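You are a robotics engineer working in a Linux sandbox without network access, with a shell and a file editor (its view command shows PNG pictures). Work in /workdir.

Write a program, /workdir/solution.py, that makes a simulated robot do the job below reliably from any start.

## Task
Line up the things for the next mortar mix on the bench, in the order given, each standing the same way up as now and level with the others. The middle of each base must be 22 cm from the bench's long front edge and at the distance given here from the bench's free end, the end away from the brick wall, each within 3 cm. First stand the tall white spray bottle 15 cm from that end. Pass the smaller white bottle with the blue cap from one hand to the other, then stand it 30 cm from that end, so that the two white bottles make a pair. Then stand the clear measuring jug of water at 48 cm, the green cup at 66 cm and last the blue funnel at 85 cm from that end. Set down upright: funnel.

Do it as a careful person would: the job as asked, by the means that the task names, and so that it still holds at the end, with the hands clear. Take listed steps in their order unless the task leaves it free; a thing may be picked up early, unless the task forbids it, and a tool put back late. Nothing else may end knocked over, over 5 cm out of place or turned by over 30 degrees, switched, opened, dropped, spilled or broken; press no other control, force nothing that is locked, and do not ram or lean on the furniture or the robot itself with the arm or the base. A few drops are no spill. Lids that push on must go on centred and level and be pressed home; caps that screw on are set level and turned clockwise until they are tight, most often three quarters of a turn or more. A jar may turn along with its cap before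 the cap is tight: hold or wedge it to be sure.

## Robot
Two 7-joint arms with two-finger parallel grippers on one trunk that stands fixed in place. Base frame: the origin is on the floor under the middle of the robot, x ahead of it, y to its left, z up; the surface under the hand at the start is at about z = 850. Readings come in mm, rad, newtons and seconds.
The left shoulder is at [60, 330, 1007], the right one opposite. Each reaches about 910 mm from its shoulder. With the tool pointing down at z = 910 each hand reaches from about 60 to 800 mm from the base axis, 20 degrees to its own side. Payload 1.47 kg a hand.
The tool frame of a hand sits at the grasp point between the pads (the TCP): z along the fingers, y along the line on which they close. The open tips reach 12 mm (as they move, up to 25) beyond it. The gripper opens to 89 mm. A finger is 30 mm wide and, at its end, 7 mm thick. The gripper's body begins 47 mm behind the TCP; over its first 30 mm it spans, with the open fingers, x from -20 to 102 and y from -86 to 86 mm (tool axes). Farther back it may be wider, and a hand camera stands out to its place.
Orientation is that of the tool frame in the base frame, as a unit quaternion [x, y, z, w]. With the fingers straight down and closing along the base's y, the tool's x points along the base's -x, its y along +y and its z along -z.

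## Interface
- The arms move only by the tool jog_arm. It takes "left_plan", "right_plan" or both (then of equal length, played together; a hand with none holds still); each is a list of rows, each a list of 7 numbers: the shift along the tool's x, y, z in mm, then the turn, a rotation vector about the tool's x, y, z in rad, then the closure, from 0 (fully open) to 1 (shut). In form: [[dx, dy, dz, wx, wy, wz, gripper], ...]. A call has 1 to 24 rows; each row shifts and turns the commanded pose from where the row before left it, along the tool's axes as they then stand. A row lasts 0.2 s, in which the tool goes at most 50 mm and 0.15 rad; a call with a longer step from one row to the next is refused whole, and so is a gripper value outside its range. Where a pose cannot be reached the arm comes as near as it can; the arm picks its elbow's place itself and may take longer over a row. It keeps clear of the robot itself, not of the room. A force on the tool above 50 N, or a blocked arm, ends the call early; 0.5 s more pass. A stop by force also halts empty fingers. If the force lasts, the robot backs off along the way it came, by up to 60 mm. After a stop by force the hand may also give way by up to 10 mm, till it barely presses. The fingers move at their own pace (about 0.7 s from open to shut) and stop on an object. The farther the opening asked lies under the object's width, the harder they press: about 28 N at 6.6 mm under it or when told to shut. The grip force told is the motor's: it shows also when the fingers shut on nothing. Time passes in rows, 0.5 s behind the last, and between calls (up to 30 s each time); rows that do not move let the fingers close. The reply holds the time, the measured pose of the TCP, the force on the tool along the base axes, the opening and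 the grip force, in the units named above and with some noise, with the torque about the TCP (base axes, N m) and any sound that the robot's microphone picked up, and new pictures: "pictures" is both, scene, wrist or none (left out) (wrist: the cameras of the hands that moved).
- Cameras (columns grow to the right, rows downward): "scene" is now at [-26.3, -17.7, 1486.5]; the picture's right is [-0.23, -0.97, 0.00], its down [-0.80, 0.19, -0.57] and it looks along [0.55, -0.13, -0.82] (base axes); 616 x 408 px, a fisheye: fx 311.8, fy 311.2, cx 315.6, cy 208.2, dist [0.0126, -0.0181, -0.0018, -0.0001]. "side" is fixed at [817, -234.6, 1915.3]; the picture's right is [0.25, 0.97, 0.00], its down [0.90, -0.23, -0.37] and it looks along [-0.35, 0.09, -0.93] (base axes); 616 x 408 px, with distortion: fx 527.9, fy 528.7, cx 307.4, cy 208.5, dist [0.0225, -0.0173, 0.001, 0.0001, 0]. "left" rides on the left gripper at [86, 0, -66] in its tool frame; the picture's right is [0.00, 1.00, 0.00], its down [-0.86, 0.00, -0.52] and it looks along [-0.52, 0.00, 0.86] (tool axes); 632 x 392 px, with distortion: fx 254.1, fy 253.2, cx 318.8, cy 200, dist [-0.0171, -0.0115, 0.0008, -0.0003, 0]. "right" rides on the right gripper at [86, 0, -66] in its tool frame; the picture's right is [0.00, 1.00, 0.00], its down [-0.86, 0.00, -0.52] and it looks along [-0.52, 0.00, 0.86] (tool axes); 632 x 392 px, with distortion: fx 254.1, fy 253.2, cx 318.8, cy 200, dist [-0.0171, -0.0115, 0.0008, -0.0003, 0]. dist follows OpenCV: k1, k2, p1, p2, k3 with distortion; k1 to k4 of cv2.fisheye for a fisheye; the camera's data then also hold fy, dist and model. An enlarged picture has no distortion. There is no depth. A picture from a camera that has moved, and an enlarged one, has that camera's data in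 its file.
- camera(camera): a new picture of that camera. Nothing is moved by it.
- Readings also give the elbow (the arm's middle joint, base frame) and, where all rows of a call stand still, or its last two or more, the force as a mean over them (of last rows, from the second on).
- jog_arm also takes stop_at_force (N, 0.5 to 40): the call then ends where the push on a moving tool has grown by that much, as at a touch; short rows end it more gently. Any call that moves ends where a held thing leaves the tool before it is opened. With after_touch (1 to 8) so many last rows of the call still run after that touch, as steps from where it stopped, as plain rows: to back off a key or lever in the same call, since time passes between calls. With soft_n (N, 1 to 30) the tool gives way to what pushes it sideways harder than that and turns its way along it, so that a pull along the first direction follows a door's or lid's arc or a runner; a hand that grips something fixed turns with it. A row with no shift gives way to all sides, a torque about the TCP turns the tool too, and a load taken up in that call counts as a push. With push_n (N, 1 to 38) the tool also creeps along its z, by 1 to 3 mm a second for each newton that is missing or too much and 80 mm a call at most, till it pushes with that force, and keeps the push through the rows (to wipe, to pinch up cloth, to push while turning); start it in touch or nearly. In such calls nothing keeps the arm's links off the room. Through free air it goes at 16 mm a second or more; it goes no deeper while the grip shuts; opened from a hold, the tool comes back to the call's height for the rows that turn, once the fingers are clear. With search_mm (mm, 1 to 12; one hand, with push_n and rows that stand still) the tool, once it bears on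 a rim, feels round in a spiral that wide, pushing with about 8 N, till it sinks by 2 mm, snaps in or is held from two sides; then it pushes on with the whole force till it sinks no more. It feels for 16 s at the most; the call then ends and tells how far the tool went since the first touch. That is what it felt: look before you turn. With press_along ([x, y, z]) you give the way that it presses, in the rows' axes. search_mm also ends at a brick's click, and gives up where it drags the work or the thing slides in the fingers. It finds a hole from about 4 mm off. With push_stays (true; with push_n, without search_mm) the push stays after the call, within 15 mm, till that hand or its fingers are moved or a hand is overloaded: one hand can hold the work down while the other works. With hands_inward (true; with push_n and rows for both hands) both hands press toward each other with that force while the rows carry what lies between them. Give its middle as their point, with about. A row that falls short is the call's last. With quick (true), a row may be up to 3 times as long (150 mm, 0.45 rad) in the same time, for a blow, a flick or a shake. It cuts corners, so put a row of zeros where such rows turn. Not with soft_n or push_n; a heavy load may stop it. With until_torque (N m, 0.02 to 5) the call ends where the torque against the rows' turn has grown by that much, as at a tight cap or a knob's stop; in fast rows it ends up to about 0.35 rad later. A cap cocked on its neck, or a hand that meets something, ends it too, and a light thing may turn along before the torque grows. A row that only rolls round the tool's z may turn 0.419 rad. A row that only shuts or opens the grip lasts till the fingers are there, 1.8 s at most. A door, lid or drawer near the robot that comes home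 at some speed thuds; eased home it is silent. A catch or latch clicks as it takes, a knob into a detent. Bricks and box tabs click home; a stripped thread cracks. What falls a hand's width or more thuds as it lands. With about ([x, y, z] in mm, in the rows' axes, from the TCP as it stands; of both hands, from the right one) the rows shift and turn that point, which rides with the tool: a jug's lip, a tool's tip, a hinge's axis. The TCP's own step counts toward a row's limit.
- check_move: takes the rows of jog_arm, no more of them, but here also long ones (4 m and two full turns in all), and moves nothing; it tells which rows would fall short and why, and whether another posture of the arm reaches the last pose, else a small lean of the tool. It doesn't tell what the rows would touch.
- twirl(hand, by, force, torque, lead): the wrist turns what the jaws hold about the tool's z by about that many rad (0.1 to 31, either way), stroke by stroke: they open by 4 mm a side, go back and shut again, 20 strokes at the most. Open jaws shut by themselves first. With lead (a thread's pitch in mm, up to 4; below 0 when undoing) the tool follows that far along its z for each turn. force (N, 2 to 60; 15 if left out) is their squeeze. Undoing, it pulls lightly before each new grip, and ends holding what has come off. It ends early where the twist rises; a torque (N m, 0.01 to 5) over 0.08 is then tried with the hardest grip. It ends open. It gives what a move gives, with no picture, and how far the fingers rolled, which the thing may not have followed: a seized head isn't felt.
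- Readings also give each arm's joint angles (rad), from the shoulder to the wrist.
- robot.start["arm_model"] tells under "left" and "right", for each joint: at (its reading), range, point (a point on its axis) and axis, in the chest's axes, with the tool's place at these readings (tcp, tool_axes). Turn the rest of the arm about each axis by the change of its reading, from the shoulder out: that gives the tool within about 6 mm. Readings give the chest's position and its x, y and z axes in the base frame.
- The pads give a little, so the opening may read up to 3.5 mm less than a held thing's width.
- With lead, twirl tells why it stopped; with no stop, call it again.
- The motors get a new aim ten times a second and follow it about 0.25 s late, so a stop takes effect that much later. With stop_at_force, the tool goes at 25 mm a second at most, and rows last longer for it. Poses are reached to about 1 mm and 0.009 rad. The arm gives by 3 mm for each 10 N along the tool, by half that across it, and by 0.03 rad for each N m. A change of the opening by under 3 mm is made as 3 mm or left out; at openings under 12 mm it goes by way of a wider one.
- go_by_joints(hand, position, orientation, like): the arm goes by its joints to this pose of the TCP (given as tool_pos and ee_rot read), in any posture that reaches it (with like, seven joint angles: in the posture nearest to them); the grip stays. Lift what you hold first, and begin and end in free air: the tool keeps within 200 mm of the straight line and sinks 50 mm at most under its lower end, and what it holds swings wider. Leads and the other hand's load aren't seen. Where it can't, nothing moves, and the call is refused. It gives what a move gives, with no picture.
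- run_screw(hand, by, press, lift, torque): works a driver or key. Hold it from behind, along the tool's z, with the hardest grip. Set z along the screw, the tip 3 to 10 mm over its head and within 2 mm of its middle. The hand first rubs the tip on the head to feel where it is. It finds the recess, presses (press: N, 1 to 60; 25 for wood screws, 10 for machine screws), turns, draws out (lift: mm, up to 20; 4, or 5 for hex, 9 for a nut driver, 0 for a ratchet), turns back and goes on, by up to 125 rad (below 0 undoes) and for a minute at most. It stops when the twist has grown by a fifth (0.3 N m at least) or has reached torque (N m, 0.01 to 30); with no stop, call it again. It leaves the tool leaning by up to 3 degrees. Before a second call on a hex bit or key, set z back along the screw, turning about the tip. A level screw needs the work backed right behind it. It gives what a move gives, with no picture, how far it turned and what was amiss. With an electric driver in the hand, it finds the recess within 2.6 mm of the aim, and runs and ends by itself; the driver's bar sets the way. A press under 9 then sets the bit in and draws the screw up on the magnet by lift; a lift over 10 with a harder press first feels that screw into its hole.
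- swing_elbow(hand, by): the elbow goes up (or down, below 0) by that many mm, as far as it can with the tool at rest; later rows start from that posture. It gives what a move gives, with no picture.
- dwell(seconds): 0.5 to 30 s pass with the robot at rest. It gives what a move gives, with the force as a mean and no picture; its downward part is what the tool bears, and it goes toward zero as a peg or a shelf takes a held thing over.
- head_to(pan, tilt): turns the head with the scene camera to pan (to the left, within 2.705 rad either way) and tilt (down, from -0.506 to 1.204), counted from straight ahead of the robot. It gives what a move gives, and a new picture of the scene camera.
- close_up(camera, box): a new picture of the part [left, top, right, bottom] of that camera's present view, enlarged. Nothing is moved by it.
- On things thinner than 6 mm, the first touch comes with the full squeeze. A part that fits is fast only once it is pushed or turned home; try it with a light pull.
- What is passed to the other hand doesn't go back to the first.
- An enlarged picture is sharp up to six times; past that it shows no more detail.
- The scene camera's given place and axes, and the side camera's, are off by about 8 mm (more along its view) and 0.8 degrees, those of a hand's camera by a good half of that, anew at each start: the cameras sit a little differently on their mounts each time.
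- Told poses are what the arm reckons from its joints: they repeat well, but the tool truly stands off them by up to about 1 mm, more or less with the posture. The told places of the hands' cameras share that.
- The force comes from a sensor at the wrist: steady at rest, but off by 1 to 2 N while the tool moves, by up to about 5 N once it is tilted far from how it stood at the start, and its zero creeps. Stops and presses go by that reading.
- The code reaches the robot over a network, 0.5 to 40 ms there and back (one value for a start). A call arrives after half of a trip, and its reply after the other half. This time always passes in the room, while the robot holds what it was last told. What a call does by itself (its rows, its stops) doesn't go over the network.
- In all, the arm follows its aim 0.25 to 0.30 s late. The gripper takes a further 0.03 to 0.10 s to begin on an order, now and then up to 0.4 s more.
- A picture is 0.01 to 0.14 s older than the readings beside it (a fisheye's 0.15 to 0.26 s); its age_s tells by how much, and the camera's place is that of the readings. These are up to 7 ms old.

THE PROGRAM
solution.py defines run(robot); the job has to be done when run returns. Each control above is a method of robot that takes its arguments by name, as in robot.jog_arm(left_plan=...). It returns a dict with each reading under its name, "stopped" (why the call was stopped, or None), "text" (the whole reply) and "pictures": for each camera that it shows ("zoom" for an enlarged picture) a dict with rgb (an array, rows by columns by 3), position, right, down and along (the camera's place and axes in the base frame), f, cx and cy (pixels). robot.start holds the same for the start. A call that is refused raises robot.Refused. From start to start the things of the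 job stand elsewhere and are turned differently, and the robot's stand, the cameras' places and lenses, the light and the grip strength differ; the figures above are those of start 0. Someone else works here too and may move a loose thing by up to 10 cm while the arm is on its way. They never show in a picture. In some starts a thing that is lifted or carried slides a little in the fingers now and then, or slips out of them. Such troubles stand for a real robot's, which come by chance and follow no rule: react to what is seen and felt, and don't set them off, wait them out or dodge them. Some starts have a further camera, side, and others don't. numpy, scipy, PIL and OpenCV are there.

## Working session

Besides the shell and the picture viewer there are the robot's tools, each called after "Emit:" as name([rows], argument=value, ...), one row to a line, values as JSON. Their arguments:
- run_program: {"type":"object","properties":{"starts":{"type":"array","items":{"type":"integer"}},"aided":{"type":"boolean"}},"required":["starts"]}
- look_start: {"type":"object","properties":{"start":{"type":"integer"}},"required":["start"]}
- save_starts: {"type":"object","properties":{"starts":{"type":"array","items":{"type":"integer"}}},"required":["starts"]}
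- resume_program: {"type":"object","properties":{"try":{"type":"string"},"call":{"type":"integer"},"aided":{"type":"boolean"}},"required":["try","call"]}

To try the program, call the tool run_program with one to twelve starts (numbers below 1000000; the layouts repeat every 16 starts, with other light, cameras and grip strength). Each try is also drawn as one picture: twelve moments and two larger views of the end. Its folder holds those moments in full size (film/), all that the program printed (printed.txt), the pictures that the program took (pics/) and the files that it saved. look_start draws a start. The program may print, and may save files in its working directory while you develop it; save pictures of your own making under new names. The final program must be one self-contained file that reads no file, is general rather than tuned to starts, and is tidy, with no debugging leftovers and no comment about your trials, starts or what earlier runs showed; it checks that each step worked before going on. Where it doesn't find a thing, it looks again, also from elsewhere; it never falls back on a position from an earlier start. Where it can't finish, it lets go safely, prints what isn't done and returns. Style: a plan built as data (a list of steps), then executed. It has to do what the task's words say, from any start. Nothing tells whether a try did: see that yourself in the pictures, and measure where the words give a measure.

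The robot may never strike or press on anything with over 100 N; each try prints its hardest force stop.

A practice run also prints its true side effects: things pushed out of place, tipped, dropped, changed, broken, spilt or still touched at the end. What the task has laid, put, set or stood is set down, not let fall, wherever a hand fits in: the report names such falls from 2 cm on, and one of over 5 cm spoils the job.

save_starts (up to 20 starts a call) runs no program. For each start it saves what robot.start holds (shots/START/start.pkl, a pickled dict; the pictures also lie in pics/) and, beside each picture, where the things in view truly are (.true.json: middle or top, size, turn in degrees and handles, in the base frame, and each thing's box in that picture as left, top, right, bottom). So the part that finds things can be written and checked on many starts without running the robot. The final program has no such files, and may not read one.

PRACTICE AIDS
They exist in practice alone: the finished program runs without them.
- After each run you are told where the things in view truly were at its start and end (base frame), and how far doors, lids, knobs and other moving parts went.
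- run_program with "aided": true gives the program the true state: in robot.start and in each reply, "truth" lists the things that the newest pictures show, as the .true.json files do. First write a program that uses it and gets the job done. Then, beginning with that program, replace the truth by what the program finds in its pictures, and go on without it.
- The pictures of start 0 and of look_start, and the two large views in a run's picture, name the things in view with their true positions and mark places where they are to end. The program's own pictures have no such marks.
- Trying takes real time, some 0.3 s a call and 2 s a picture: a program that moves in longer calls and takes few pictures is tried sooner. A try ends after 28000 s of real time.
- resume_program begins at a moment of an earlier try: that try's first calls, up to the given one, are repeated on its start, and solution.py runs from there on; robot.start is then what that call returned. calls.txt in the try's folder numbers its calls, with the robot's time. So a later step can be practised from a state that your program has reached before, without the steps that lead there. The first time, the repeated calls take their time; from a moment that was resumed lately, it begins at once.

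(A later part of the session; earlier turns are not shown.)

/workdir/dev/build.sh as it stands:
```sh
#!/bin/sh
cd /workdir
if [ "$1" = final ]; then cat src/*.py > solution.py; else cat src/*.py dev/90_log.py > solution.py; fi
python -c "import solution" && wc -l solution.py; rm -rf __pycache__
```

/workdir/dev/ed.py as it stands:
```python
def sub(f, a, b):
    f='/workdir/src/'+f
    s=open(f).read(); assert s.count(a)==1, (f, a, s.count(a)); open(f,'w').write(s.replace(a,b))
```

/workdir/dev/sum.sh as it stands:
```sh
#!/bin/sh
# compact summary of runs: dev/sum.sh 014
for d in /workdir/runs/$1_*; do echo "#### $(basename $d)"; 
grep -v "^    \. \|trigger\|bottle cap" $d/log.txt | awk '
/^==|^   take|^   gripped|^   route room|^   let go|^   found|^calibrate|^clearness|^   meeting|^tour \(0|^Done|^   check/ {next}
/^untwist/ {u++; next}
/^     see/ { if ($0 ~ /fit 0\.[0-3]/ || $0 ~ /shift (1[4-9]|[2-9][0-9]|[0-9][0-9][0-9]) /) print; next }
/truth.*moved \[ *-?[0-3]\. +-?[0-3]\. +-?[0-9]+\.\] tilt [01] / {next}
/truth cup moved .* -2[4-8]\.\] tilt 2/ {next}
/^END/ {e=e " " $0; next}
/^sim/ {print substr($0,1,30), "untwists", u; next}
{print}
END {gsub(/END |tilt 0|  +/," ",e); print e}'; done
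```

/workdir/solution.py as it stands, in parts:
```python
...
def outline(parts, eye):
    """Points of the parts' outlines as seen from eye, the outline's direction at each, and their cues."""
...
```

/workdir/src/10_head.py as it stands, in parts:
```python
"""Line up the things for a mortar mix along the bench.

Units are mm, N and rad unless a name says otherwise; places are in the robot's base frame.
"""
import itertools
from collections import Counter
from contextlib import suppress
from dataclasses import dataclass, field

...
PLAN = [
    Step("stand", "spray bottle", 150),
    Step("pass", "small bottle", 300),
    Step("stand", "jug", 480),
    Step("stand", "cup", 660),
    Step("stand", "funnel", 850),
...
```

Emit:
run_program(starts=[81,82,83,84,85,86,87,88,89,90,91,92], aided=true)

```text
start 81: the program ran to its end; ended at 264 s after 213 calls; force stops 0; side effects: none; picture: runs/022_start81/film.png
truly, at the start (base frame, mm): spray bottle middle [498.0, 94.0, 985.0], turned -90.0 degrees; front of the bench top [490.0, -400.0, 850.0], turned -90.0 degrees; plasticiser bottle middle [410.0, -271.0, 932.0], turned -112.0 degrees; measuring jug middle [678.0, -188.0, 922.0], turned -90.0 degrees; mixing cup middle [566.0, -541.0, 893.0], turned 124.0 degrees; funnel middle [440.0, -130.0, 912.0], turned -90.0 degrees; spray bottle trigger middle [498.0, 131.0, 1075.0], turned to -0.0 degrees (shut 0.0, open 20.0); bottle cap middle [410.0, -271.0, 1010.0], turned -112.0 degrees
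truly, at the end (base frame, mm): spray bottle middle [578.0, 353.0, 985.0], turned -90.0 degrees; front of the bench top [490.0, -400.0, 850.0], turned -90.0 degrees; plasticiser bottle middle [577.0, 203.0, 932.0], turned -112.0 degrees; measuring jug middle [575.0, 11.0, 922.0], turned -90.0 degrees; mixing cup middle [581.0, -155.0, 893.0], turned 124.0 degrees; funnel middle [581.0, -355.0, 912.0], turned -89.0 degrees; spray bottle trigger middle [578.0, 390.0, 1075.0], turned to -0.0 degrees (shut 0.0, open 20.0); bottle cap middle [577.0, 203.0, 1010.0], turned -112.0 degrees
truly, parts that move: spray bottle trigger turns from 0 (shut) to 20 (open) degrees: -0 at the start, -0 to -0 on the way, -0 at the end; bench scale tare button slides from 0 (shut) to 2 (open) mm: -0 at the start, -0 to -0 on the way, -0 at the end; power isolator turns from -90 (shut) to 0 (open) degrees: 0 at the start, 0 to 0 on the way, 0 at the end; belt direction switch turns from -40 (shut) to 40 (open) degrees: 40 at the start, 40 to 40 on the way, 40 at the end; belt speed dial turns from -60 (shut) to 60 (open) degrees: 0 at the start, 0 to 0 on the way, 0 at the end; start button slides from 0 (shut) to 5 (open) mm: -0 at the start, -0 to -0 on the way, -0 at the end; stop button slides from 0 (shut) to 5 (open) mm: -0 at the start, -0 to -0 on the way, -0 at the end; agitator switch turns from -40 (shut) to 40 (open) degrees: -40 at the start, -40 to -40 on the way, -40 at the end

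start 82: the program ran to its end; ended at 245 s after 189 calls; force stops 0; side effects: none; picture: runs/022_start82/film.png
truly, at the start (base frame, mm): spray bottle middle [448.0, 221.0, 985.0], turned -90.0 degrees; front of the bench top [490.0, -350.0, 850.0], turned -90.0 degrees; plasticiser bottle middle [525.0, -252.0, 932.0], turned -86.0 degrees; measuring jug middle [652.0, -173.0, 922.0], turned -90.0 degrees; mixing cup middle [489.0, -431.0, 893.0], turned -79.0 degrees; funnel middle [438.0, -44.0, 912.0], turned 177.0 degrees; bottle cap middle [525.0, -252.0, 1010.0], turned -86.0 degrees; spray bottle trigger middle [448.0, 258.0, 1075.0], turned to -0.0 degrees (shut 0.0, open 20.0); face brick middle [715.0, -382.0, 878.0], turned -94.0 degrees
truly, at the end (base frame, mm): spray bottle middle [577.0, 405.0, 985.0], turned -90.0 degrees; front of the bench top [490.0, -350.0, 850.0], turned -90.0 degrees; plasticiser bottle middle [579.0, 253.0, 932.0], turned -87.0 degrees; measuring jug middle [576.0, 58.0, 922.0], turned -93.0 degrees; mixing cup middle [578.0, -108.0, 893.0], turned -76.0 degrees; funnel middle [570.0, -296.0, 912.0], turned 177.0 degrees; spray bottle trigger middle [577.0, 441.0, 1075.0], turned to -0.0 degrees (shut 0.0, open 20.0); bottle cap middle [579.0, 253.0, 1010.0], turned -87.0 degrees
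truly, parts that move: spray bottle trigger turns from 0 (shut) to 20 (open) degrees: -0 at the start, -0 to -0 on the way, -0 at the end; bench scale tare button slides from 0 (shut) to 2 (open) mm: -0 at the start, -0 to -0 on the way, -0 at the end; belt direction switch turns from -40 (shut) to 40 (open) degrees: 40 at the start, 40 to 40 on the way, 40 at the end; belt speed dial turns from -60 (shut) to 60 (open) degrees: 0 at the start, 0 to 0 on the way, 0 at the end; power isolator turns from -90 (shut) to 0 (open) degrees: 0 at the start, 0 to 0 on the way, 0 at the end; agitator switch turns from -40 (shut) to 40 (open) degrees: -40 at the start, -40 to -40 on the way, -40 at the end; stop button slides from 0 (shut) to 5 (open) mm: -0 at the start, -0 to -0 on the way, -0 at the end; count reset button slides from 0 (shut) to 5 (open) mm: -0 at the start, -0 to -0 on the way, -0 at the end

start 83: the program ran to its end; ended at 273 s after 214 calls; force stops 0; side effects: none; picture: runs/022_start83/film.png
truly, at the start (base frame, mm): spray bottle middle [384.0, 324.0, 985.0], turned -90.0 degrees; front of the bench top [490.0, -350.0, 850.0], turned -90.0 degrees; plasticiser bottle middle [437.0, -225.0, 932.0], turned 95.0 degrees; measuring jug middle [714.0, -117.0, 922.0], turned -90.0 degrees; mixing cup middle [544.0, -460.0, 893.0], turned -55.0 degrees; funnel middle [409.0, -70.0, 912.0], turned -86.0 degrees; bottle cap middle [437.0, -225.0, 1010.0], turned 95.0 degrees; spray bottle trigger middle [384.0, 360.0, 1075.0], turned to -0.0 degrees (shut 0.0, open 20.0); face brick middle [715.0, -350.0, 878.0], turned -94.0 degrees; jointing iron middle [825.0, -283.0, 864.0], turned 88.0 degrees; mortared block middle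 [715.0, -605.0, 887.0], turned -88.0 degrees; belt speed dial middle [937.0, -310.0, 990.0], turned to 0.0 degrees (shut -60.0, open 60.0); agitator switch middle [937.0, -385.0, 990.0], turned to -40.0 degrees (shut -40.0, open 40.0); belt direction switch middle [937.0, -235.0, 990.0], turned to 40.0 degrees (shut -40.0, open 40.0); emergency stop middle [927.0, -380.0, 905.0], slid to 0.0 (shut 0.0, open 8.0); power isolator middle [938.0, -160.0, 990.0], turned to 0.0 degrees (shut -90.0, open 0.0)
truly, at the end (base frame, mm): spray bottle middle [576.0, 403.0, 985.0], turned -90.0 degrees; front of the bench top [490.0, -350.0, 850.0], turned -90.0 degrees; plasticiser bottle middle [577.0, 251.0, 932.0], turned 96.0 degrees; measuring jug middle [579.0, 58.0, 922.0], turned -90.0 degrees; mixing cup middle [580.0, -112.0, 893.0], turned -56.0 degrees; funnel middle [583.0, -308.0, 912.0], turned -86.0 degrees; spray bottle trigger middle [576.0, 440.0, 1075.0], turned to -0.0 degrees (shut 0.0, open 20.0); bottle cap middle [577.0, 251.0, 1010.0], turned 96.0 degrees
truly, parts that move: spray bottle trigger turns from 0 (shut) to 20 (open) degrees: -0 at the start, -0 to -0 on the way, -0 at the end; belt speed dial turns from -60 (shut) to 60 (open) degrees: 0 at the start, 0 to 0 on the way, 0 at the end; agitator switch turns from -40 (shut) to 40 (open) degrees: -40 at the start, -40 to -40 on the way, -40 at the end; belt direction switch turns from -40 (shut) to 40 (open) degrees: 40 at the start, 40 to 40 on the way, 40 at the end; emergency stop slides from 0 (shut) to 8 (open) mm: 0 at the start, 0 to 0 on the way, 0 at the end; power isolator turns from -90 (shut) to 0 (open) degrees: 0 at the start, 0 to 0 on the way, 0 at the end; bench scale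 tare button slides from 0 (shut) to 2 (open) mm: -0 at the start, -0 to -0 on the way, -0 at the end; start button slides from 0 (shut) to 5 (open) mm: -0 at the start, -0 to -0 on the way, -0 at the end

start 84: the program ran to its end; ended at 248 s after 196 calls; force stops 0; side effects: none; picture: runs/022_start84/film.png
truly, at the start (base frame, mm): spray bottle middle [476.0, 199.0, 985.0], turned -90.0 degrees; front of the bench top [490.0, -350.0, 850.0], turned -90.0 degrees; plasticiser bottle middle [580.0, -337.0, 932.0], turned -120.0 degrees; measuring jug middle [708.0, -149.0, 922.0], turned -90.0 degrees; mixing cup middle [529.0, -477.0, 893.0], turned -126.0 degrees; funnel middle [440.0, -85.0, 912.0], turned -90.0 degrees; spray bottle trigger middle [476.0, 236.0, 1075.0], turned to -0.0 degrees (shut 0.0, open 20.0); bottle cap middle [580.0, -337.0, 1010.0], turned -120.0 degrees
truly, at the end (base frame, mm): spray bottle middle [581.0, 400.0, 985.0], turned -90.0 degrees; front of the bench top [490.0, -350.0, 850.0], turned -90.0 degrees; plasticiser bottle middle [581.0, 249.0, 932.0], turned -120.0 degrees; measuring jug middle [577.0, 52.0, 922.0], turned -91.0 degrees; mixing cup middle [581.0, -112.0, 893.0], turned -122.0 degrees; funnel middle [584.0, -310.0, 912.0], turned -90.0 degrees; spray bottle trigger middle [580.0, 437.0, 1075.0], turned to -0.0 degrees (shut 0.0, open 20.0); bottle cap middle [581.0, 249.0, 1010.0], turned -120.0 degrees
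truly, parts that move: spray bottle trigger turns from 0 (shut) to 20 (open) degrees: -0 at the start, -0 to -0 on the way, -0 at the end; bench scale tare button slides from 0 (shut) to 2 (open) mm: -0 at the start, -0 to -0 on the way, -0 at the end; belt speed dial turns from -60 (shut) to 60 (open) degrees: 0 at the start, 0 to 0 on the way, 0 at the end; agitator switch turns from -40 (shut) to 40 (open) degrees: -40 at the start, -40 to -40 on the way, -40 at the end; belt direction switch turns from -40 (shut) to 40 (open) degrees: 40 at the start, 40 to 40 on the way, 40 at the end; emergency stop slides from 0 (shut) to 8 (open) mm: 0 at the start, 0 to 0 on the way, 0 at the end; count reset button slides from 0 (shut) to 5 (open) mm: -0 at the start, -0 to -0 on the way, -0 at the end; power isolator turns from -90 (shut) to 0 (open) degrees: 0 at the start, 0 to 0 on the way, 0 at the end

start 85: the program ran to its end; ended at 255 s after 189 calls; force stops 0; side effects: none; picture: runs/022_start85/film.png
truly, at the start (base frame, mm): spray bottle middle [657.0, 5.0, 985.0], turned -90.0 degrees; front of the bench top [540.0, -400.0, 850.0], turned -90.0 degrees; plasticiser bottle middle [477.0, -254.0, 932.0], turned 4.0 degrees; measuring jug middle [773.0, -144.0, 922.0], turned -90.0 degrees; mixing cup middle [579.0, -472.0, 893.0], turned 33.0 degrees; funnel middle [490.0, -90.0, 912.0], turned -90.0 degrees; bottle cap middle [477.0, -254.0, 1010.0], turned 4.0 degrees; spray bottle trigger middle [657.0, 42.0, 1075.0], turned to -0.0 degrees (shut 0.0, open 20.0)
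truly, at the end (base frame, mm): spray bottle middle [628.0, 356.0, 985.0], turned -90.0 degrees; front of the bench top [540.0, -400.0, 850.0], turned -90.0 degrees; plasticiser bottle middle [628.0, 201.0, 932.0], turned 4.0 degrees; measuring jug middle [630.0, 9.0, 922.0], turned -87.0 degrees; mixing cup middle [629.0, -158.0, 893.0], turned 34.0 degrees; funnel middle [631.0, -358.0, 912.0], turned -90.0 degrees; spray bottle trigger middle [628.0, 393.0, 1075.0], turned to -0.0 degrees (shut 0.0, open 20.0); bottle cap middle [628.0, 201.0, 1010.0], turned 4.0 degrees
truly, parts that move: spray bottle trigger turns from 0 (shut) to 20 (open) degrees: -0 at the start, -0 to -0 on the way, -0 at the end; bench scale tare button slides from 0 (shut) to 2 (open) mm: -0 at the start, -0 to -0 on the way, -0 at the end; power isolator turns from -90 (shut) to 0 (open) degrees: 0 at the start, 0 to 0 on the way, 0 at the end; mortar pump slides from 0 (shut) to 35 (open) mm: -0 at the start, -0 to -0 on the way, -0 at the end; start button slides from 0 (shut) to 5 (open) mm: -0 at the start, -0 to -0 on the way, -0 at the end; belt direction switch turns from -40 (shut) to 40 (open) degrees: 40 at the start, 40 to 40 on the way, 40 at the end; stop button slides from 0 (shut) to 5 (open) mm: -0 at the start, -0 to -0 on the way, -0 at the end; belt speed dial turns from -60 (shut) to 60 (open) degrees: 0 at the start, 0 to 0 on the way, 0 at the end

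start 86: the program ran to its end; ended at 243 s after 190 calls; force stops 0; side effects: none; picture: runs/022_start86/film.png
truly, at the start (base frame, mm): spray bottle middle [413.0, 160.0, 985.0], turned -90.0 degrees; front of the bench top [440.0, -350.0, 850.0], turned -90.0 degrees; plasticiser bottle middle [402.0, -371.0, 932.0], turned 8.0 degrees; measuring jug middle [604.0, -159.0, 922.0], turned -90.0 degrees; mixing cup middle [515.0, -386.0, 893.0], turned 85.0 degrees; funnel middle [390.0, -74.0, 912.0], turned -90.0 degrees; spray bottle trigger middle [413.0, 197.0, 1075.0], turned to -0.0 degrees (shut 0.0, open 20.0); bottle cap middle [402.0, -371.0, 1010.0], turned 8.0 degrees; bench scale tare button middle [716.0, 150.0, 914.0], slid to -0.0 (shut 0.0, open 2.0)
truly, at the end (base frame, mm): spray bottle middle [530.0, 398.0, 985.0], turned -90.0 degrees; front of the bench top [440.0, -350.0, 850.0], turned -90.0 degrees; plasticiser bottle middle [528.0, 249.0, 932.0], turned 9.0 degrees; measuring jug middle [527.0, 57.0, 922.0], turned -86.0 degrees; mixing cup middle [529.0, -112.0, 893.0], turned 85.0 degrees; funnel middle [529.0, -310.0, 912.0], turned -90.0 degrees; spray bottle trigger middle [530.0, 435.0, 1075.0], turned to -0.0 degrees (shut 0.0, open 20.0); bottle cap middle [528.0, 249.0, 1010.0], turned 9.0 degrees
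truly, parts that move: spray bottle trigger turns from 0 (shut) to 20 (open) degrees: -0 at the start, -0 to -0 on the way, -0 at the end; bench scale tare button slides from 0 (shut) to 2 (open) mm: -0 at the start, -0 to -0 on the way, -0 at the end; power isolator turns from -90 (shut) to 0 (open) degrees: 0 at the start, 0 to 0 on the way, 0 at the end; belt direction switch turns from -40 (shut) to 40 (open) degrees: 40 at the start, 40 to 40 on the way, 40 at the end; belt speed dial turns from -60 (shut) to 60 (open) degrees: 0 at the start, 0 to 0 on the way, 0 at the end; start button slides from 0 (shut) to 5 (open) mm: -0 at the start, -0 to -0 on the way, -0 at the end; stop button slides from 0 (shut) to 5 (open) mm: -0 at the start, -0 to -0 on the way, -0 at the end; emergency stop slides from 0 (shut) to 8 (open) mm: 0 at the start, 0 to 0 on the way, 0 at the end

start 87: the program ran to its end; ended at 251 s after 188 calls; force stops 0; side effects: none; picture: runs/022_start87/film.png
truly, at the start (base frame, mm): spray bottle middle [515.0, 225.0, 985.0], turned -90.0 degrees; front of the bench top [490.0, -350.0, 850.0], turned -90.0 degrees; plasticiser bottle middle [576.0, -305.0, 932.0], turned 163.0 degrees; measuring jug middle [646.0, -117.0, 922.0], turned -90.0 degrees; mixing cup middle [573.0, -452.0, 893.0], turned 18.0 degrees; funnel middle [440.0, -75.0, 912.0], turned -90.0 degrees; bottle cap middle [576.0, -305.0, 1010.0], turned 163.0 degrees; spray bottle trigger middle [515.0, 262.0, 1075.0], turned to -0.0 degrees (shut 0.0, open 20.0)
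truly, at the end (base frame, mm): spray bottle middle [581.0, 399.0, 985.0], turned -90.0 degrees; front of the bench top [490.0, -350.0, 850.0], turned -90.0 degrees; plasticiser bottle middle [581.0, 242.0, 932.0], turned 163.0 degrees; measuring jug middle [580.0, 52.0, 922.0], turned -91.0 degrees; mixing cup middle [581.0, -117.0, 893.0], turned 20.0 degrees; funnel middle [583.0, -315.0, 912.0], turned -90.0 degrees; spray bottle trigger middle [581.0, 436.0, 1075.0], turned to -0.0 degrees (shut 0.0, open 20.0); bottle cap middle [581.0, 242.0, 1010.0], turned 163.0 degrees
truly, parts that move: spray bottle trigger turns from 0 (shut) to 20 (open) degrees: -0 at the start, -0 to -0 on the way, -0 at the end; bench scale tare button slides from 0 (shut) to 2 (open) mm: -0 at the start, -0 to -0 on the way, -0 at the end; belt speed dial turns from -60 (shut) to 60 (open) degrees: 0 at the start, 0 to 0 on the way, 0 at the end; belt direction switch turns from -40 (shut) to 40 (open) degrees: 40 at the start, 40 to 40 on the way, 40 at the end; agitator switch turns from -40 (shut) to 40 (open) degrees: -40 at the start, -40 to -40 on the way, -40 at the end; emergency stop slides from 0 (shut) to 8 (open) mm: 0 at the start, 0 to 0 on the way, 0 at the end; power isolator turns from -90 (shut) to 0 (open) degrees: 0 at the start, 0 to 0 on the way, 0 at the end; count reset button slides from 0 (shut) to 5 (open) mm: -0 at the start, -0 to -0 on the way, -0 at the end

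start 88: the program ran to its end; ended at 276 s after 232 calls; force stops 1, the hardest at 50 N; side effects: none; picture: runs/022_start88/film.png
truly, at the start (base frame, mm): spray bottle middle [491.0, 5.0, 985.0], turned -90.0 degrees; front of the bench top [440.0, -450.0, 850.0], turned -90.0 degrees; plasticiser bottle middle [359.0, -461.0, 932.0], turned 88.0 degrees; measuring jug middle [655.0, -196.0, 922.0], turned -90.0 degrees; mixing cup middle [513.0, -565.0, 893.0], turned 33.0 degrees; funnel middle [390.0, -152.0, 912.0], turned -90.0 degrees; spray bottle trigger middle [491.0, 41.0, 1075.0], turned to -0.0 degrees (shut 0.0, open 20.0); bottle cap middle [359.0, -461.0, 1010.0], turned 88.0 degrees; bench scale tare button middle [716.0, 50.0, 914.0], slid to -0.0 (shut 0.0, open 2.0)
truly, at the end (base frame, mm): spray bottle middle [530.0, 301.0, 985.0], turned -90.0 degrees; front of the bench top [440.0, -450.0, 850.0], turned -90.0 degrees; plasticiser bottle middle [530.0, 151.0, 932.0], turned 86.0 degrees; measuring jug middle [527.0, -43.0, 922.0], turned -90.0 degrees; mixing cup middle [529.0, -209.0, 893.0], turned 35.0 degrees; funnel middle [530.0, -409.0, 912.0], turned -91.0 degrees; spray bottle trigger middle [530.0, 338.0, 1075.0], turned to -0.0 degrees (shut 0.0, open 20.0); bottle cap middle [530.0, 151.0, 1010.0], turned 86.0 degrees
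truly, parts that move: spray bottle trigger turns from 0 (shut) to 20 (open) degrees: -0 at the start, -0 to -0 on the way, -0 at the end; bench scale tare button slides from 0 (shut) to 2 (open) mm: -0 at the start, -0 to -0 on the way, -0 at the end; power isolator turns from -90 (shut) to 0 (open) degrees: 0 at the start, 0 to 0 on the way, 0 at the end; belt direction switch turns from -40 (shut) to 40 (open) degrees: 40 at the start, 40 to 40 on the way, 40 at the end; belt speed dial turns from -60 (shut) to 60 (open) degrees: 0 at the start, 0 to 0 on the way, 0 at the end; start button slides from 0 (shut) to 5 (open) mm: -0 at the start, -0 to -0 on the way, -0 at the end; stop button slides from 0 (shut) to 5 (open) mm: -0 at the start, -0 to -0 on the way, -0 at the end; mortar pump slides from 0 (shut) to 35 (open) mm: -0 at the start, -0 to -0 on the way, -0 at the end

start 89: the program ran to its end; ended at 243 s after 190 calls; force stops 0; side effects: none; picture: runs/022_start89/film.png
truly, at the start (base frame, mm): spray bottle middle [597.0, 134.0, 985.0], turned -90.0 degrees; front of the bench top [490.0, -350.0, 850.0], turned -90.0 degrees; plasticiser bottle middle [509.0, -262.0, 932.0], turned 54.0 degrees; measuring jug middle [639.0, -183.0, 922.0], turned -90.0 degrees; mixing cup middle [569.0, -453.0, 893.0], turned -18.0 degrees; funnel middle [408.0, 5.0, 912.0], turned 94.0 degrees; bottle cap middle [509.0, -262.0, 1010.0], turned 54.0 degrees; spray bottle trigger middle [597.0, 171.0, 1075.0], turned to -0.0 degrees (shut 0.0, open 20.0)
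truly, at the end (base frame, mm): spray bottle middle [579.0, 399.0, 985.0], turned -91.0 degrees; front of the bench top [490.0, -350.0, 850.0], turned -90.0 degrees; plasticiser bottle middle [574.0, 248.0, 932.0], turned 54.0 degrees; measuring jug middle [577.0, 55.0, 922.0], turned -91.0 degrees; mixing cup middle [577.0, -111.0, 893.0], turned -18.0 degrees; funnel middle [580.0, -290.0, 912.0], turned 95.0 degrees; spray bottle trigger middle [580.0, 436.0, 1075.0], turned to -0.0 degrees (shut 0.0, open 20.0); bottle cap middle [574.0, 248.0, 1010.0], turned 54.0 degrees
truly, parts that move: spray bottle trigger turns from 0 (shut) to 20 (open) degrees: -0 at the start, -0 to -0 on the way, -0 at the end; bench scale tare button slides from 0 (shut) to 2 (open) mm: -0 at the start, -0 to -0 on the way, -0 at the end; belt direction switch turns from -40 (shut) to 40 (open) degrees: 40 at the start, 40 to 40 on the way, 40 at the end; belt speed dial turns from -60 (shut) to 60 (open) degrees: 0 at the start, 0 to 0 on the way, 0 at the end; power isolator turns from -90 (shut) to 0 (open) degrees: 0 at the start, 0 to 0 on the way, 0 at the end; agitator switch turns from -40 (shut) to 40 (open) degrees: -40 at the start, -40 to -40 on the way, -40 at the end; emergency stop slides from 0 (shut) to 8 (open) mm: 0 at the start, 0 to 0 on the way, 0 at the end; count reset button slides from 0 (shut) to 5 (open) mm: -0 at the start, -0 to -0 on the way, -0 at the end

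start 90: the program ran to its end; ended at 261 s after 209 calls; force stops 0; side effects: none; picture: runs/022_start90/film.png
truly, at the start (base frame, mm): spray bottle middle [626.0, 196.0, 985.0], turned -90.0 degrees; front of the bench top [540.0, -350.0, 850.0], turned -90.0 degrees; plasticiser bottle middle [632.0, -235.0, 932.0], turned 105.0 degrees; measuring jug middle [779.0, -110.0, 922.0], turned -90.0 degrees; mixing cup middle [562.0, -398.0, 893.0], turned -51.0 degrees; funnel middle [480.0, -51.0, 912.0], turned 94.0 degrees; bottle cap middle [632.0, -235.0, 1010.0], turned 105.0 degrees
truly, at the end (base frame, mm): spray bottle middle [627.0, 397.0, 985.0], turned -89.0 degrees; front of the bench top [540.0, -350.0, 850.0], turned -90.0 degrees; plasticiser bottle middle [629.0, 248.0, 932.0], turned 105.0 degrees; measuring jug middle [629.0, 56.0, 922.0], turned -88.0 degrees; mixing cup middle [629.0, -112.0, 893.0], turned -52.0 degrees; funnel middle [631.0, -290.0, 912.0], turned 93.0 degrees; spray bottle trigger middle [627.0, 434.0, 1075.0], turned to -0.0 degrees (shut 0.0, open 20.0); bottle cap middle [629.0, 248.0, 1010.0], turned 105.0 degrees
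truly, parts that move: spray bottle trigger turns from 0 (shut) to 20 (open) degrees: -0 at the start, -0 to -0 on the way, -0 at the end; bench scale tare button slides from 0 (shut) to 2 (open) mm: -0 at the start, -0 to -0 on the way, -0 at the end; belt direction switch turns from -40 (shut) to 40 (open) degrees: 40 at the start, 40 to 40 on the way, 40 at the end; belt speed dial turns from -60 (shut) to 60 (open) degrees: 0 at the start, 0 to 0 on the way, 0 at the end; power isolator turns from -90 (shut) to 0 (open) degrees: 0 at the start, 0 to 0 on the way, 0 at the end; agitator switch turns from -40 (shut) to 40 (open) degrees: -40 at the start, -40 to -40 on the way, -40 at the end; stop button slides from 0 (shut) to 5 (open) mm: -0 at the start, -0 to -0 on the way, -0 at the end; count reset button slides from 0 (shut) to 5 (open) mm: -0 at the start, -0 to -0 on the way, -0 at the end

start 91: the program ran to its end; ended at 235 s after 188 calls; force stops 0; side effects: none; picture: runs/022_start91/film.png
truly, at the start (base frame, mm): spray bottle middle [413.0, 193.0, 985.0], turned -90.0 degrees; front of the bench top [490.0, -400.0, 850.0], turned -90.0 degrees; plasticiser bottle middle [437.0, -246.0, 932.0], turned -39.0 degrees; measuring jug middle [696.0, -166.0, 922.0], turned -90.0 degrees; mixing cup middle [469.0, -422.0, 893.0], turned 9.0 degrees; funnel middle [424.0, -69.0, 912.0], turned -29.0 degrees; spray bottle trigger middle [413.0, 230.0, 1075.0], turned to -0.0 degrees (shut 0.0, open 20.0); bottle cap middle [437.0, -246.0, 1010.0], turned -39.0 degrees; bench scale tare button middle [766.0, 100.0, 914.0], slid to -0.0 (shut 0.0, open 2.0)
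truly, at the end (base frame, mm): spray bottle middle [579.0, 354.0, 985.0], turned -90.0 degrees; front of the bench top [490.0, -400.0, 850.0], turned -90.0 degrees; plasticiser bottle middle [581.0, 198.0, 932.0], turned -39.0 degrees; measuring jug middle [579.0, 5.0, 922.0], turned -89.0 degrees; mixing cup middle [577.0, -160.0, 893.0], turned 9.0 degrees; funnel middle [590.0, -355.0, 912.0], turned -29.0 degrees; spray bottle trigger middle [579.0, 391.0, 1075.0], turned to -0.0 degrees (shut 0.0, open 20.0); bottle cap middle [581.0, 198.0, 1010.0], turned -39.0 degrees
truly, parts that move: spray bottle trigger turns from 0 (shut) to 20 (open) degrees: -0 at the start, -0 to -0 on the way, -0 at the end; bench scale tare button slides from 0 (shut) to 2 (open) mm: -0 at the start, -0 to -0 on the way, -0 at the end; power isolator turns from -90 (shut) to 0 (open) degrees: 0 at the start, 0 to 0 on the way, 0 at the end; belt direction switch turns from -40 (shut) to 40 (open) degrees: 40 at the start, 40 to 40 on the way, 40 at the end; start button slides from 0 (shut) to 5 (open) mm: -0 at the start, -0 to -0 on the way, -0 at the end; stop button slides from 0 (shut) to 5 (open) mm: -0 at the start, -0 to -0 on the way, -0 at the end; belt speed dial turns from -60 (shut) to 60 (open) degrees: 0 at the start, 0 to 0 on the way, 0 at the end; count reset button slides from 0 (shut) to 5 (open) mm: -0 at the start, -0 to -0 on the way, -0 at the end

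start 92: the program ran to its end; ended at 251 s after 197 calls; force stops 0; side effects: none; picture: runs/022_start92/film.png
truly, at the start (base frame, mm): spray bottle middle [476.0, 72.0, 985.0], turned -90.0 degrees; front of the bench top [490.0, -450.0, 850.0], turned -90.0 degrees; plasticiser bottle middle [434.0, -462.0, 932.0], turned 95.0 degrees; measuring jug middle [697.0, -227.0, 922.0], turned -90.0 degrees; mixing cup middle [585.0, -576.0, 893.0], turned 72.0 degrees; funnel middle [440.0, -165.0, 912.0], turned -90.0 degrees; bottle cap middle [434.0, -462.0, 1010.0], turned 95.0 degrees; spray bottle trigger middle [476.0, 109.0, 1075.0], turned to -0.0 degrees (shut 0.0, open 20.0)
truly, at the end (base frame, mm): spray bottle middle [576.0, 303.0, 985.0], turned -90.0 degrees; front of the bench top [490.0, -450.0, 850.0], turned -90.0 degrees; plasticiser bottle middle [578.0, 152.0, 932.0], turned 96.0 degrees; measuring jug middle [574.0, -44.0, 922.0], turned -90.0 degrees; mixing cup middle [579.0, -211.0, 893.0], turned 74.0 degrees; funnel middle [577.0, -410.0, 912.0], turned -90.0 degrees; spray bottle trigger middle [576.0, 339.0, 1075.0], turned to -0.0 degrees (shut 0.0, open 20.0); bottle cap middle [578.0, 152.0, 1010.0], turned 96.0 degrees
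truly, parts that move: spray bottle trigger turns from 0 (shut) to 20 (open) degrees: -0 at the start, -0 to -0 on the way, -0 at the end; bench scale tare button slides from 0 (shut) to 2 (open) mm: -0 at the start, -0 to -0 on the way, -0 at the end; belt direction switch turns from -40 (shut) to 40 (open) degrees: 40 at the start, 40 to 40 on the way, 40 at the end; power isolator turns from -90 (shut) to 0 (open) degrees: 0 at the start, 0 to 0 on the way, 0 at the end; belt speed dial turns from -60 (shut) to 60 (open) degrees: 0 at the start, 0 to 0 on the way, 0 at the end; start button slides from 0 (shut) to 5 (open) mm: -0 at the start, -0 to -0 on the way, -0 at the end; stop button slides from 0 (shut) to 5 (open) mm: -0 at the start, -0 to -0 on the way, -0 at the end; count reset button slides from 0 (shut) to 5 (open) mm: -0 at the start, -0 to -0 on the way, -0 at the end
```

```bash
cd /workdir && sort -n /tmp/mem.log | tail -1; dev/sum.sh 022 | grep -v "^bench" | cut -c1-200; grep -v "trigger\|bottle cap" runs/022_start88/log.txt | grep -B14 -A8 "STOP" | cut -c1-180
```

```text
2697
#### 022_start81
     see 88 small bottle left fit 0.36 seen 0.9 shift 1 err [1. 1. 1.] 0
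funnel: the funnel slipped in the right hand
sim 264.0 real 704 cpu 38 {'he untwists 2
  spray bottle [-2. 0. 0.]    small bottle [-3. 3. 0.]    jug [-5. 6. 0.]    cup [1. 5. 0.]    funnel [1. 5. 0.]  
#### 022_start82
sim 244.8 real 628 cpu 35 {'he untwists 2
  spray bottle [-3. 2. 0.]    small bottle [-1. 3. 0.]    jug [-3. 2. 0.]    cup [-2. 2. 0.]    funnel [-0. 3. 0.]  
#### 022_start83
      * truth cup moved [-61.   4.   0.] tilt 0 z [850.0, 935.0] t 182.4
     see 135 cup right fit 0.15 seen 1.7 shift 20 err [44. -8.  0.] 0
cup: the cup is not to be seen
      * truth cup moved [-8.  0.  0.] tilt 0 z [850.0, 935.0] t 182.4
sim 273.0 real 702 cpu 39 {'he untwists 2
  spray bottle [-4. 0. 0.]    small bottle [-3. 1. 0.]    jug [-1. 2. 0.]    cup [ 0. -2. 0.]    funnel [2. 2. 0.]  
#### 022_start84
sim 247.4 real 653 cpu 37 {'he untwists 3
  spray bottle [ 1. -2. 0.]    small bottle [ 1. -1. 0.]    jug [-3. -4. 0.]    cup [ 1. -2. 0.]    funnel [4. 0. 0.]  
#### 022_start85
      * truth jug moved [4. 2. 1.] tilt 1 z [850.0, 996.0] t 172.1
sim 254.6 real 650 cpu 37 {'he untwists 2
  spray bottle [-2. 4. 0.]    small bottle [-2. 1. 0.]    jug [-1. 3. 0.]    cup [-1. 2. 0.]    funnel [1. 2. 0.]  
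#### 022_start86
      * truth jug moved [ -1.   0. -22.] tilt 2 z [848.0, 999.0] t 181.4
sim 242.9 real 648 cpu 38 {'he untwists 2
  spray bottle [ 0. -4. 0.]    small bottle [-2. -1. 0.]    jug [-4. 1. 0.]    cup [-1. -2. 0.]    funnel [-1. 0. 0.]  
#### 022_start87
     see 81 small bottle left fit 0.38 seen 1.4 shift 4 err [1. 0. 1.] 0
      * truth cup moved [-4. -2.  1.] tilt 0 z [851.0, 937.0] t 199.0
      * truth cup moved [  0.   2. -26.] tilt 3 z [850.0, 942.0] t 212.8
sim 250.3 real 613 cpu 35 {'he untwists 2
  spray bottle [ 1. -4. 0.]    small bottle [ 1. -8. 0.]    jug [ 0. -4. 0.]    cup [ 1. -7. 0.]    funnel [ 3. -5. 0.]  
#### 022_start88
spray bottle: the spray bottle slipped in the left hand
   STOP 177 stopped in row 1 (right hand): the force on the tool passed its limit at 50 N (the readings are from after the stop); the commanded pose is now the measured one
funnel: the funnel slipped in the right hand
sim 275.7 real 725 cpu 40 {'he untwists 2
  spray bottle [ 0. -2. 0.]    small bottle [0. 1. 0.]    jug [-3. 2. 0.]    cup [-1. 1. 0.]    funnel [0. 1. 0.]  
#### 022_start89
sim 243.1 real 599 cpu 35 {'he untwists 2
  spray bottle [-1. -3. 0.]    small bottle [-6. -2. 0.]    jug [-3. -1. 0.]    cup [-3. -1. 0.]    funnel [1. 0. 0.]  
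#### 022_start90
     see 103 small bottle left fit 0.38 seen 1.4 shift 0 err [-1.  0.  3.] 0
sim 260.4 real 667 cpu 35 {'he untwists 2
  spray bottle [-3. -5. 0.]    small bottle [-1. -2. 0.]    jug [-2. 0. 0.]    cup [-1. -2. 0.]    funnel [2. 0. 0.]  
#### 022_start91
sim 234.6 real 617 cpu 37 {'he untwists 2
  spray bottle [-1. 2. 0.]    small bottle [ 1. -2. 0.]    jug [-1. -1. 0.]    cup [-3. 0. 0.]    funnel [ 1. -0. 0.]  
#### 022_start92
     see 67 cup scene fit 0.35 seen 0.6 shift 1 err [-5.  1.  0.] 0
     see 180 cup scene fit 0.31 seen 0.6 shift 1 err [-2.  1.  0.] 0
sim 250.8 real 706 cpu 36 {'he untwists 2
  spray bottle [-4. 0. 0.]    small bottle [-2. 2. 0.]    jug [-6. 0. 0.]    cup [-1. -1. 0.]    funnel [-3. 0. 0.]  
      * truth cup moved [-3.  1.  1.] tilt 1 z [851.0, 938.0] t 210.7
   gripped 164 empty 0.5 4.8 26.9 [-0.4, 1.6, 2.5] [-0.2  0.2 -0.5  2.   0.3  1.  -0. ]
    . 165 t 212.1 right [ 479. -596.  946.] F [0.0, 0.4, -0.8] gap 4.8 26.6 in-hand err [-2. -1. -1.]
   route room 30 corners 2
    . 169 t 213.6 right [ 479. -540.  945.] F [0.0, 0.5, -0.5] gap 4.4 25.8 in-hand err [-2. -1. -2.]
    . 170 t 214.8 right [ 480. -484.  947.] F [0.1, 0.3, -0.7] gap 4.4 26.2 in-hand err [-2. -1. -2.]
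    . 171 t 215.9 right [ 479. -428.  946.] F [0.1, 0.4, -0.7] gap 4.4 25.9 in-hand err [-3. -1. -2.]
    . 172 t 217.1 right [ 480. -370.  946.] F [0.4, 0.3, -0.5] gap 4.4 26.3 in-hand err [-3. -1. -2.]
    . 173 t 218.2 right [ 480. -315.  947.] F [0.3, 0.5, -0.7] gap 4.4 25.9 in-hand err [-2. -1. -2.]
    . 174 t 219.4 right [ 490. -261.  945.] F [0.1, 0.3, -0.8] gap 4.4 25.8 in-hand err [-2. -1. -2.]
    . 175 t 220.3 right [ 496. -243.  947.] F [0.2, 0.5, -0.8] gap 4.4 26.0 in-hand err [-2. -1. -2.]
      * truth cup moved [  1.   0. -27.] tilt 2 z [851.0, 941.0] t 224.1
   let go 176 right [ 498. -242.  920.] [-0.4, 0.1, -0.4] 4.4
      * truth cup moved [-1. -1. -3.] tilt 1 z [850.0, 936.0] t 225.4
   STOP 177 stopped in row 1 (right hand): the force on the tool passed its limit at 50 N (the readings are from after the stop); the commanded pose is now the measured one
     see 181 cup right fit 0.65 seen 0.9 shift 2 err [-0.  2.  0.] 0
== funnel call 183 t 228.7
   take right az 75 cost 0.0 [  0.   0. 102.] at [ 391. -142.  850.]
     see 188 funnel right fit 0.76 seen 0.7 shift 0 err [1. 0. 0.] 0
     see 191 funnel right fit 0.77 seen 0.8 shift 0 err [1. 0. 0.] 0
   gripped 192 empty 0.4 17.9 28.2 [-0.1, 0.7, 0.4] [ 0.5 -0.3  0.1  2.4  0.   1.  -0.8]
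    . 193 t 241.6 right [ 391. -142.  982.] F [-0.2, 0.4, -0.3] gap 17.9 27.8 in-hand err [-1.  0. -0.]
   route room 37 corners 5
```

```bash
cd /workdir && pkill -f "free -m"; python - <<'EOF'
import sys; sys.path.insert(0,'dev')
from ed import sub
sub('10_head.py', '''"""Line up the things for a mortar mix along the bench.

''', '''"""Line up the things for a mortar mix along the bench.

The cameras are first corrected by one another, the bench's edges are found, and each thing is
located by matching its outline.  The steps of PLAN are then worked through in order: a thing is
looked at again before it is gripped, carried low round the others with its hold checked on the
way, set down by touch and measured where it stands.  A step that does not hold is done again.

''')
EOF
dev/build.sh final; sed -n 1,100p solution.py; sed -n '/doing the job/,$p' solution.py | sed -n 85,190p
```

```text
1360 solution.py
"""Line up the things for a mortar mix along the bench.

The cameras are first corrected by one another, the bench's edges are found, and each thing is
located by matching its outline.  The steps of PLAN are then worked through in order: a thing is
looked at again before it is gripped, carried low round the others with its hold checked on the
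way, set down by touch and measured where it stands.  A step that does not hold is done again.

Units are mm, N and rad unless a name says otherwise; places are in the robot's base frame.
"""
import itertools
from collections import Counter
from contextlib import suppress
from dataclasses import dataclass, field

import cv2
import numpy as np
from scipy import ndimage, optimize, sparse
from scipy.sparse.csgraph import dijkstra
from scipy.spatial.transform import Rotation


# ---------------------------------------------------------------- the job

@dataclass(frozen=True)
class Step:
    action: str          # "stand", or "pass" (from one hand to the other, then stand)
    thing: str
    from_end: float      # middle of the base, from the bench's free end


PLAN = [
    Step("stand", "spray bottle", 150),
    Step("pass", "small bottle", 300),
    Step("stand", "jug", 480),
    Step("stand", "cup", 660),
    Step("stand", "funnel", 850),
]
FROM_FRONT = 220         # middle of every base, from the bench's front edge
BENCH_Z = 850.0
UP = np.array([0.0, 0.0, 1.0])


class Trouble(Exception):
    """A move or a look did not work out; the step can be tried again."""


# ---------------------------------------------------------------- poses

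def unit(v):
    return v / np.linalg.norm(v, axis=-1, keepdims=True)


def turn(vector):
    return Rotation.from_rotvec(vector).as_matrix()


def flat(angle):
    return np.stack([np.cos(angle), np.sin(angle), np.zeros_like(angle, float)], axis=-1)


def wrap(angle, middle=0.0):
    return (angle - middle + np.pi) % (2 * np.pi) - np.pi + middle


@dataclass(frozen=True)
class Pose:
    p: np.ndarray
    R: np.ndarray = field(default_factory=lambda: np.eye(3))

    def __matmul__(self, other):
        return Pose(self.p + self.R @ other.p, self.R @ other.R)

    def inverse(self):
        return Pose(-self.R.T @ self.p, self.R.T)

    def place(self, points):
        return np.asarray(points) @ self.R.T + self.p

    def shifted(self, by):
        return Pose(self.p + by, self.R)

    def backed(self, distance):
        return self.shifted(-distance * self.R[:, 2])

    def at_height(self, z):
        return Pose(np.array([*self.p[:2], z]), self.R)

    @property
    def yaw(self):
        return np.arctan2(self.R[1, 0], self.R[0, 0])


DOWN = np.diag([1.0, -1.0, -1.0])


def pointing(azimuth, lean=0.0):
    """Tool down with its camera toward azimuth; a lean above 0 swings the fingertips that way."""
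    return turn(azimuth * UP) @ DOWN @ turn([0, lean, 0])


        if self.arms.is_twisted(hand):
            self.arms.untwist(hand)

    # ---- taking hold and letting go

    def effort(self, hand, grip, thing_pose, obstacles):
        """Cost of coming in to a grip and out again; infinite where that cannot be done."""
        tool = thing_pose @ grip.tool
        cost = max(strain(hand, tool), strain(hand, tool.backed(HOVER)))
        if np.isinf(cost):
            return cost
        return (cost + crowding(way_in_gap(tool, grip.opening, obstacles))
                + 6 * sum(likeness(tool, earlier) for tried, earlier in self.failed if tried == hand))

    def take(self, hold):
        """Bring the open hand to a thing, looking on the way, and close it."""
        arms, eyes, hand, name = self.arms, self.eyes, hold.hand, hold.name
        before = eyes.poses[name]
        self.aimed = [(hand, hold.tool(before))]
        arms.open(hand, hold.grip.opening)
        self.travel(hand, hold.tool(before).backed(HOVER))
        if eyes.look(hand, name, must_show=not self.hold) > 12 or abs(wrap(eyes.poses[name].yaw - before.yaw)) > 0.3:
            raise Trouble(f"the {name} is not where it was")
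        tool = hold.tool(eyes.poses[name])
        try:
            arms.go(hand, [tool.backed(HOVER)], 100)
            arms.go(hand, [tool], 60, stop_at_force=6)
            if eyes.look(hand, name, must_show=False) > 9:
                raise Trouble(f"the {name} is not between the fingers")
            self.check_hold()
            empty_load = arms.load(hand)
            arms.fingers(hand, 0)
            if abs(arms.opening(hand) - hold.grip.width) > 4 or arms.is_empty(hand):
                raise Trouble(f"the {hand} hand has no proper hold of the {name}")
        except Trouble:
            self.let_go(hold)
            raise
        self.hold, self.held_at = hold, (arms.opening(hand), empty_load + KINDS[name].weight)

    def is_secure(self):
        """Whether the fingers stand as they did and bear the thing's weight."""
        hand, weight, (opening, load) = self.hold.hand, KINDS[self.hold.name].weight, self.held_at
        return abs(self.arms.opening(hand) - opening) < 2 and self.arms.load(hand) > load - max(weight / 2, 2)

    def check_hold(self):
        if self.hold and not self.is_secure():
            raise Trouble(f"the {self.hold.name} slipped in the {self.hold.hand} hand")

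    def pick_up(self, hold, height):
        self.take(hold)
        self.arms.go(hold.hand, [self.arms.pose(hold.hand).shifted(height * UP)], 50)

    def held_pose(self):
        """Where the held thing is, by the hand's own place."""
        pose = self.arms.pose(self.hold.hand) @ self.hold.grip.tool.inverse()
        return Pose(pose.p, turn(pose.yaw * UP))

    def let_go(self, hold):
        self.arms.open(hold.hand, hold.grip.opening, RELEASE_PACE)
        self.arms.withdraw(hold.hand, HOVER)

    def set_down(self):
        """Lower the held thing until the bench bears it, let go, and see where it stands."""
        arms, hold, pose = self.arms, self.hold, self.held_pose()
        self.hold, self.eyes.poses[hold.name] = None, pose.at_height(BENCH_Z)
        if not arms.is_empty(hold.hand):
            tip = turn(KINDS[hold.name].tip * np.cross(UP, unit(pose.p - arms.pose(hold.hand).p)))
            arms.move(hold.hand, [hold.tool(Pose(pose.p, tip @ pose.R).at_height(BENCH_Z - 5))], 10, stop_at_force=3)
        self.let_go(hold)
        self.eyes.look(hold.hand, hold.name)

    # ---- carrying

    def carry_route(self, target):
        """Tool poses that take the held thing to above the target, as low as there is room."""
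        hold, bench = self.hold, self.eyes.bench
        tool, pose = self.arms.pose(hold.hand), self.held_pose()
        thing = placed(KINDS[hold.name].solid, pose)
        solid = np.vstack([placed(hand_solid(hold.grip.width), tool), thing])
        depth = bench.from_front(pose.p)
        deepest = CLEAR_STRIP - (bench.from_front(thing[:, :3]) + thing[:, 3]).max() + depth

        def over_bench(shifts):
            inward, along = depth + shifts @ bench.inward, shifts @ bench.along
            coming_out = (inward < depth + 15) & (np.abs(along) < 25)
            return ((inward > min(40, depth - 12)) & (bench.from_end(pose.p) + along > 40)
                    & ((inward < max(deepest, FROM_FRONT + 15)) | coming_out))

        shift = (target - pose.p) * (1, 1, 0)
        for rise in (0, 15, 70, 130, 170):
            shifts, room = level_route(solid + (0, 0, rise, 0, 0, 0), shift, self.things(hold.name), over_bench)
            route = [tool.shifted(step + rise * UP) for step in [np.zeros(3), *shifts]] + [tool.shifted(shift)]
            if room >= 7 and self.arms.can_follow((hold.hand, route)):
                return sweep(hold.hand, [tool, *route], 20, 1)[1:]
        raise Trouble(f"there is no free way for the {hold.name}")

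    def carry(self, target):
        """Take the held thing to above the target; a slipping hold ends the move where there is room to set down."""
        hand, name = self.hold.hand, self.hold.name
        self.eyes.look_round(name)
        path = self.carry_route(target)
        for first in range(0, len(path), STRETCH):
            if self.arms.is_empty(hand) or self.room_at(name, self.held_pose().p) > 0:
                self.check_hold()
            self.arms.go(hand, path[first:first + STRETCH], 110)
```

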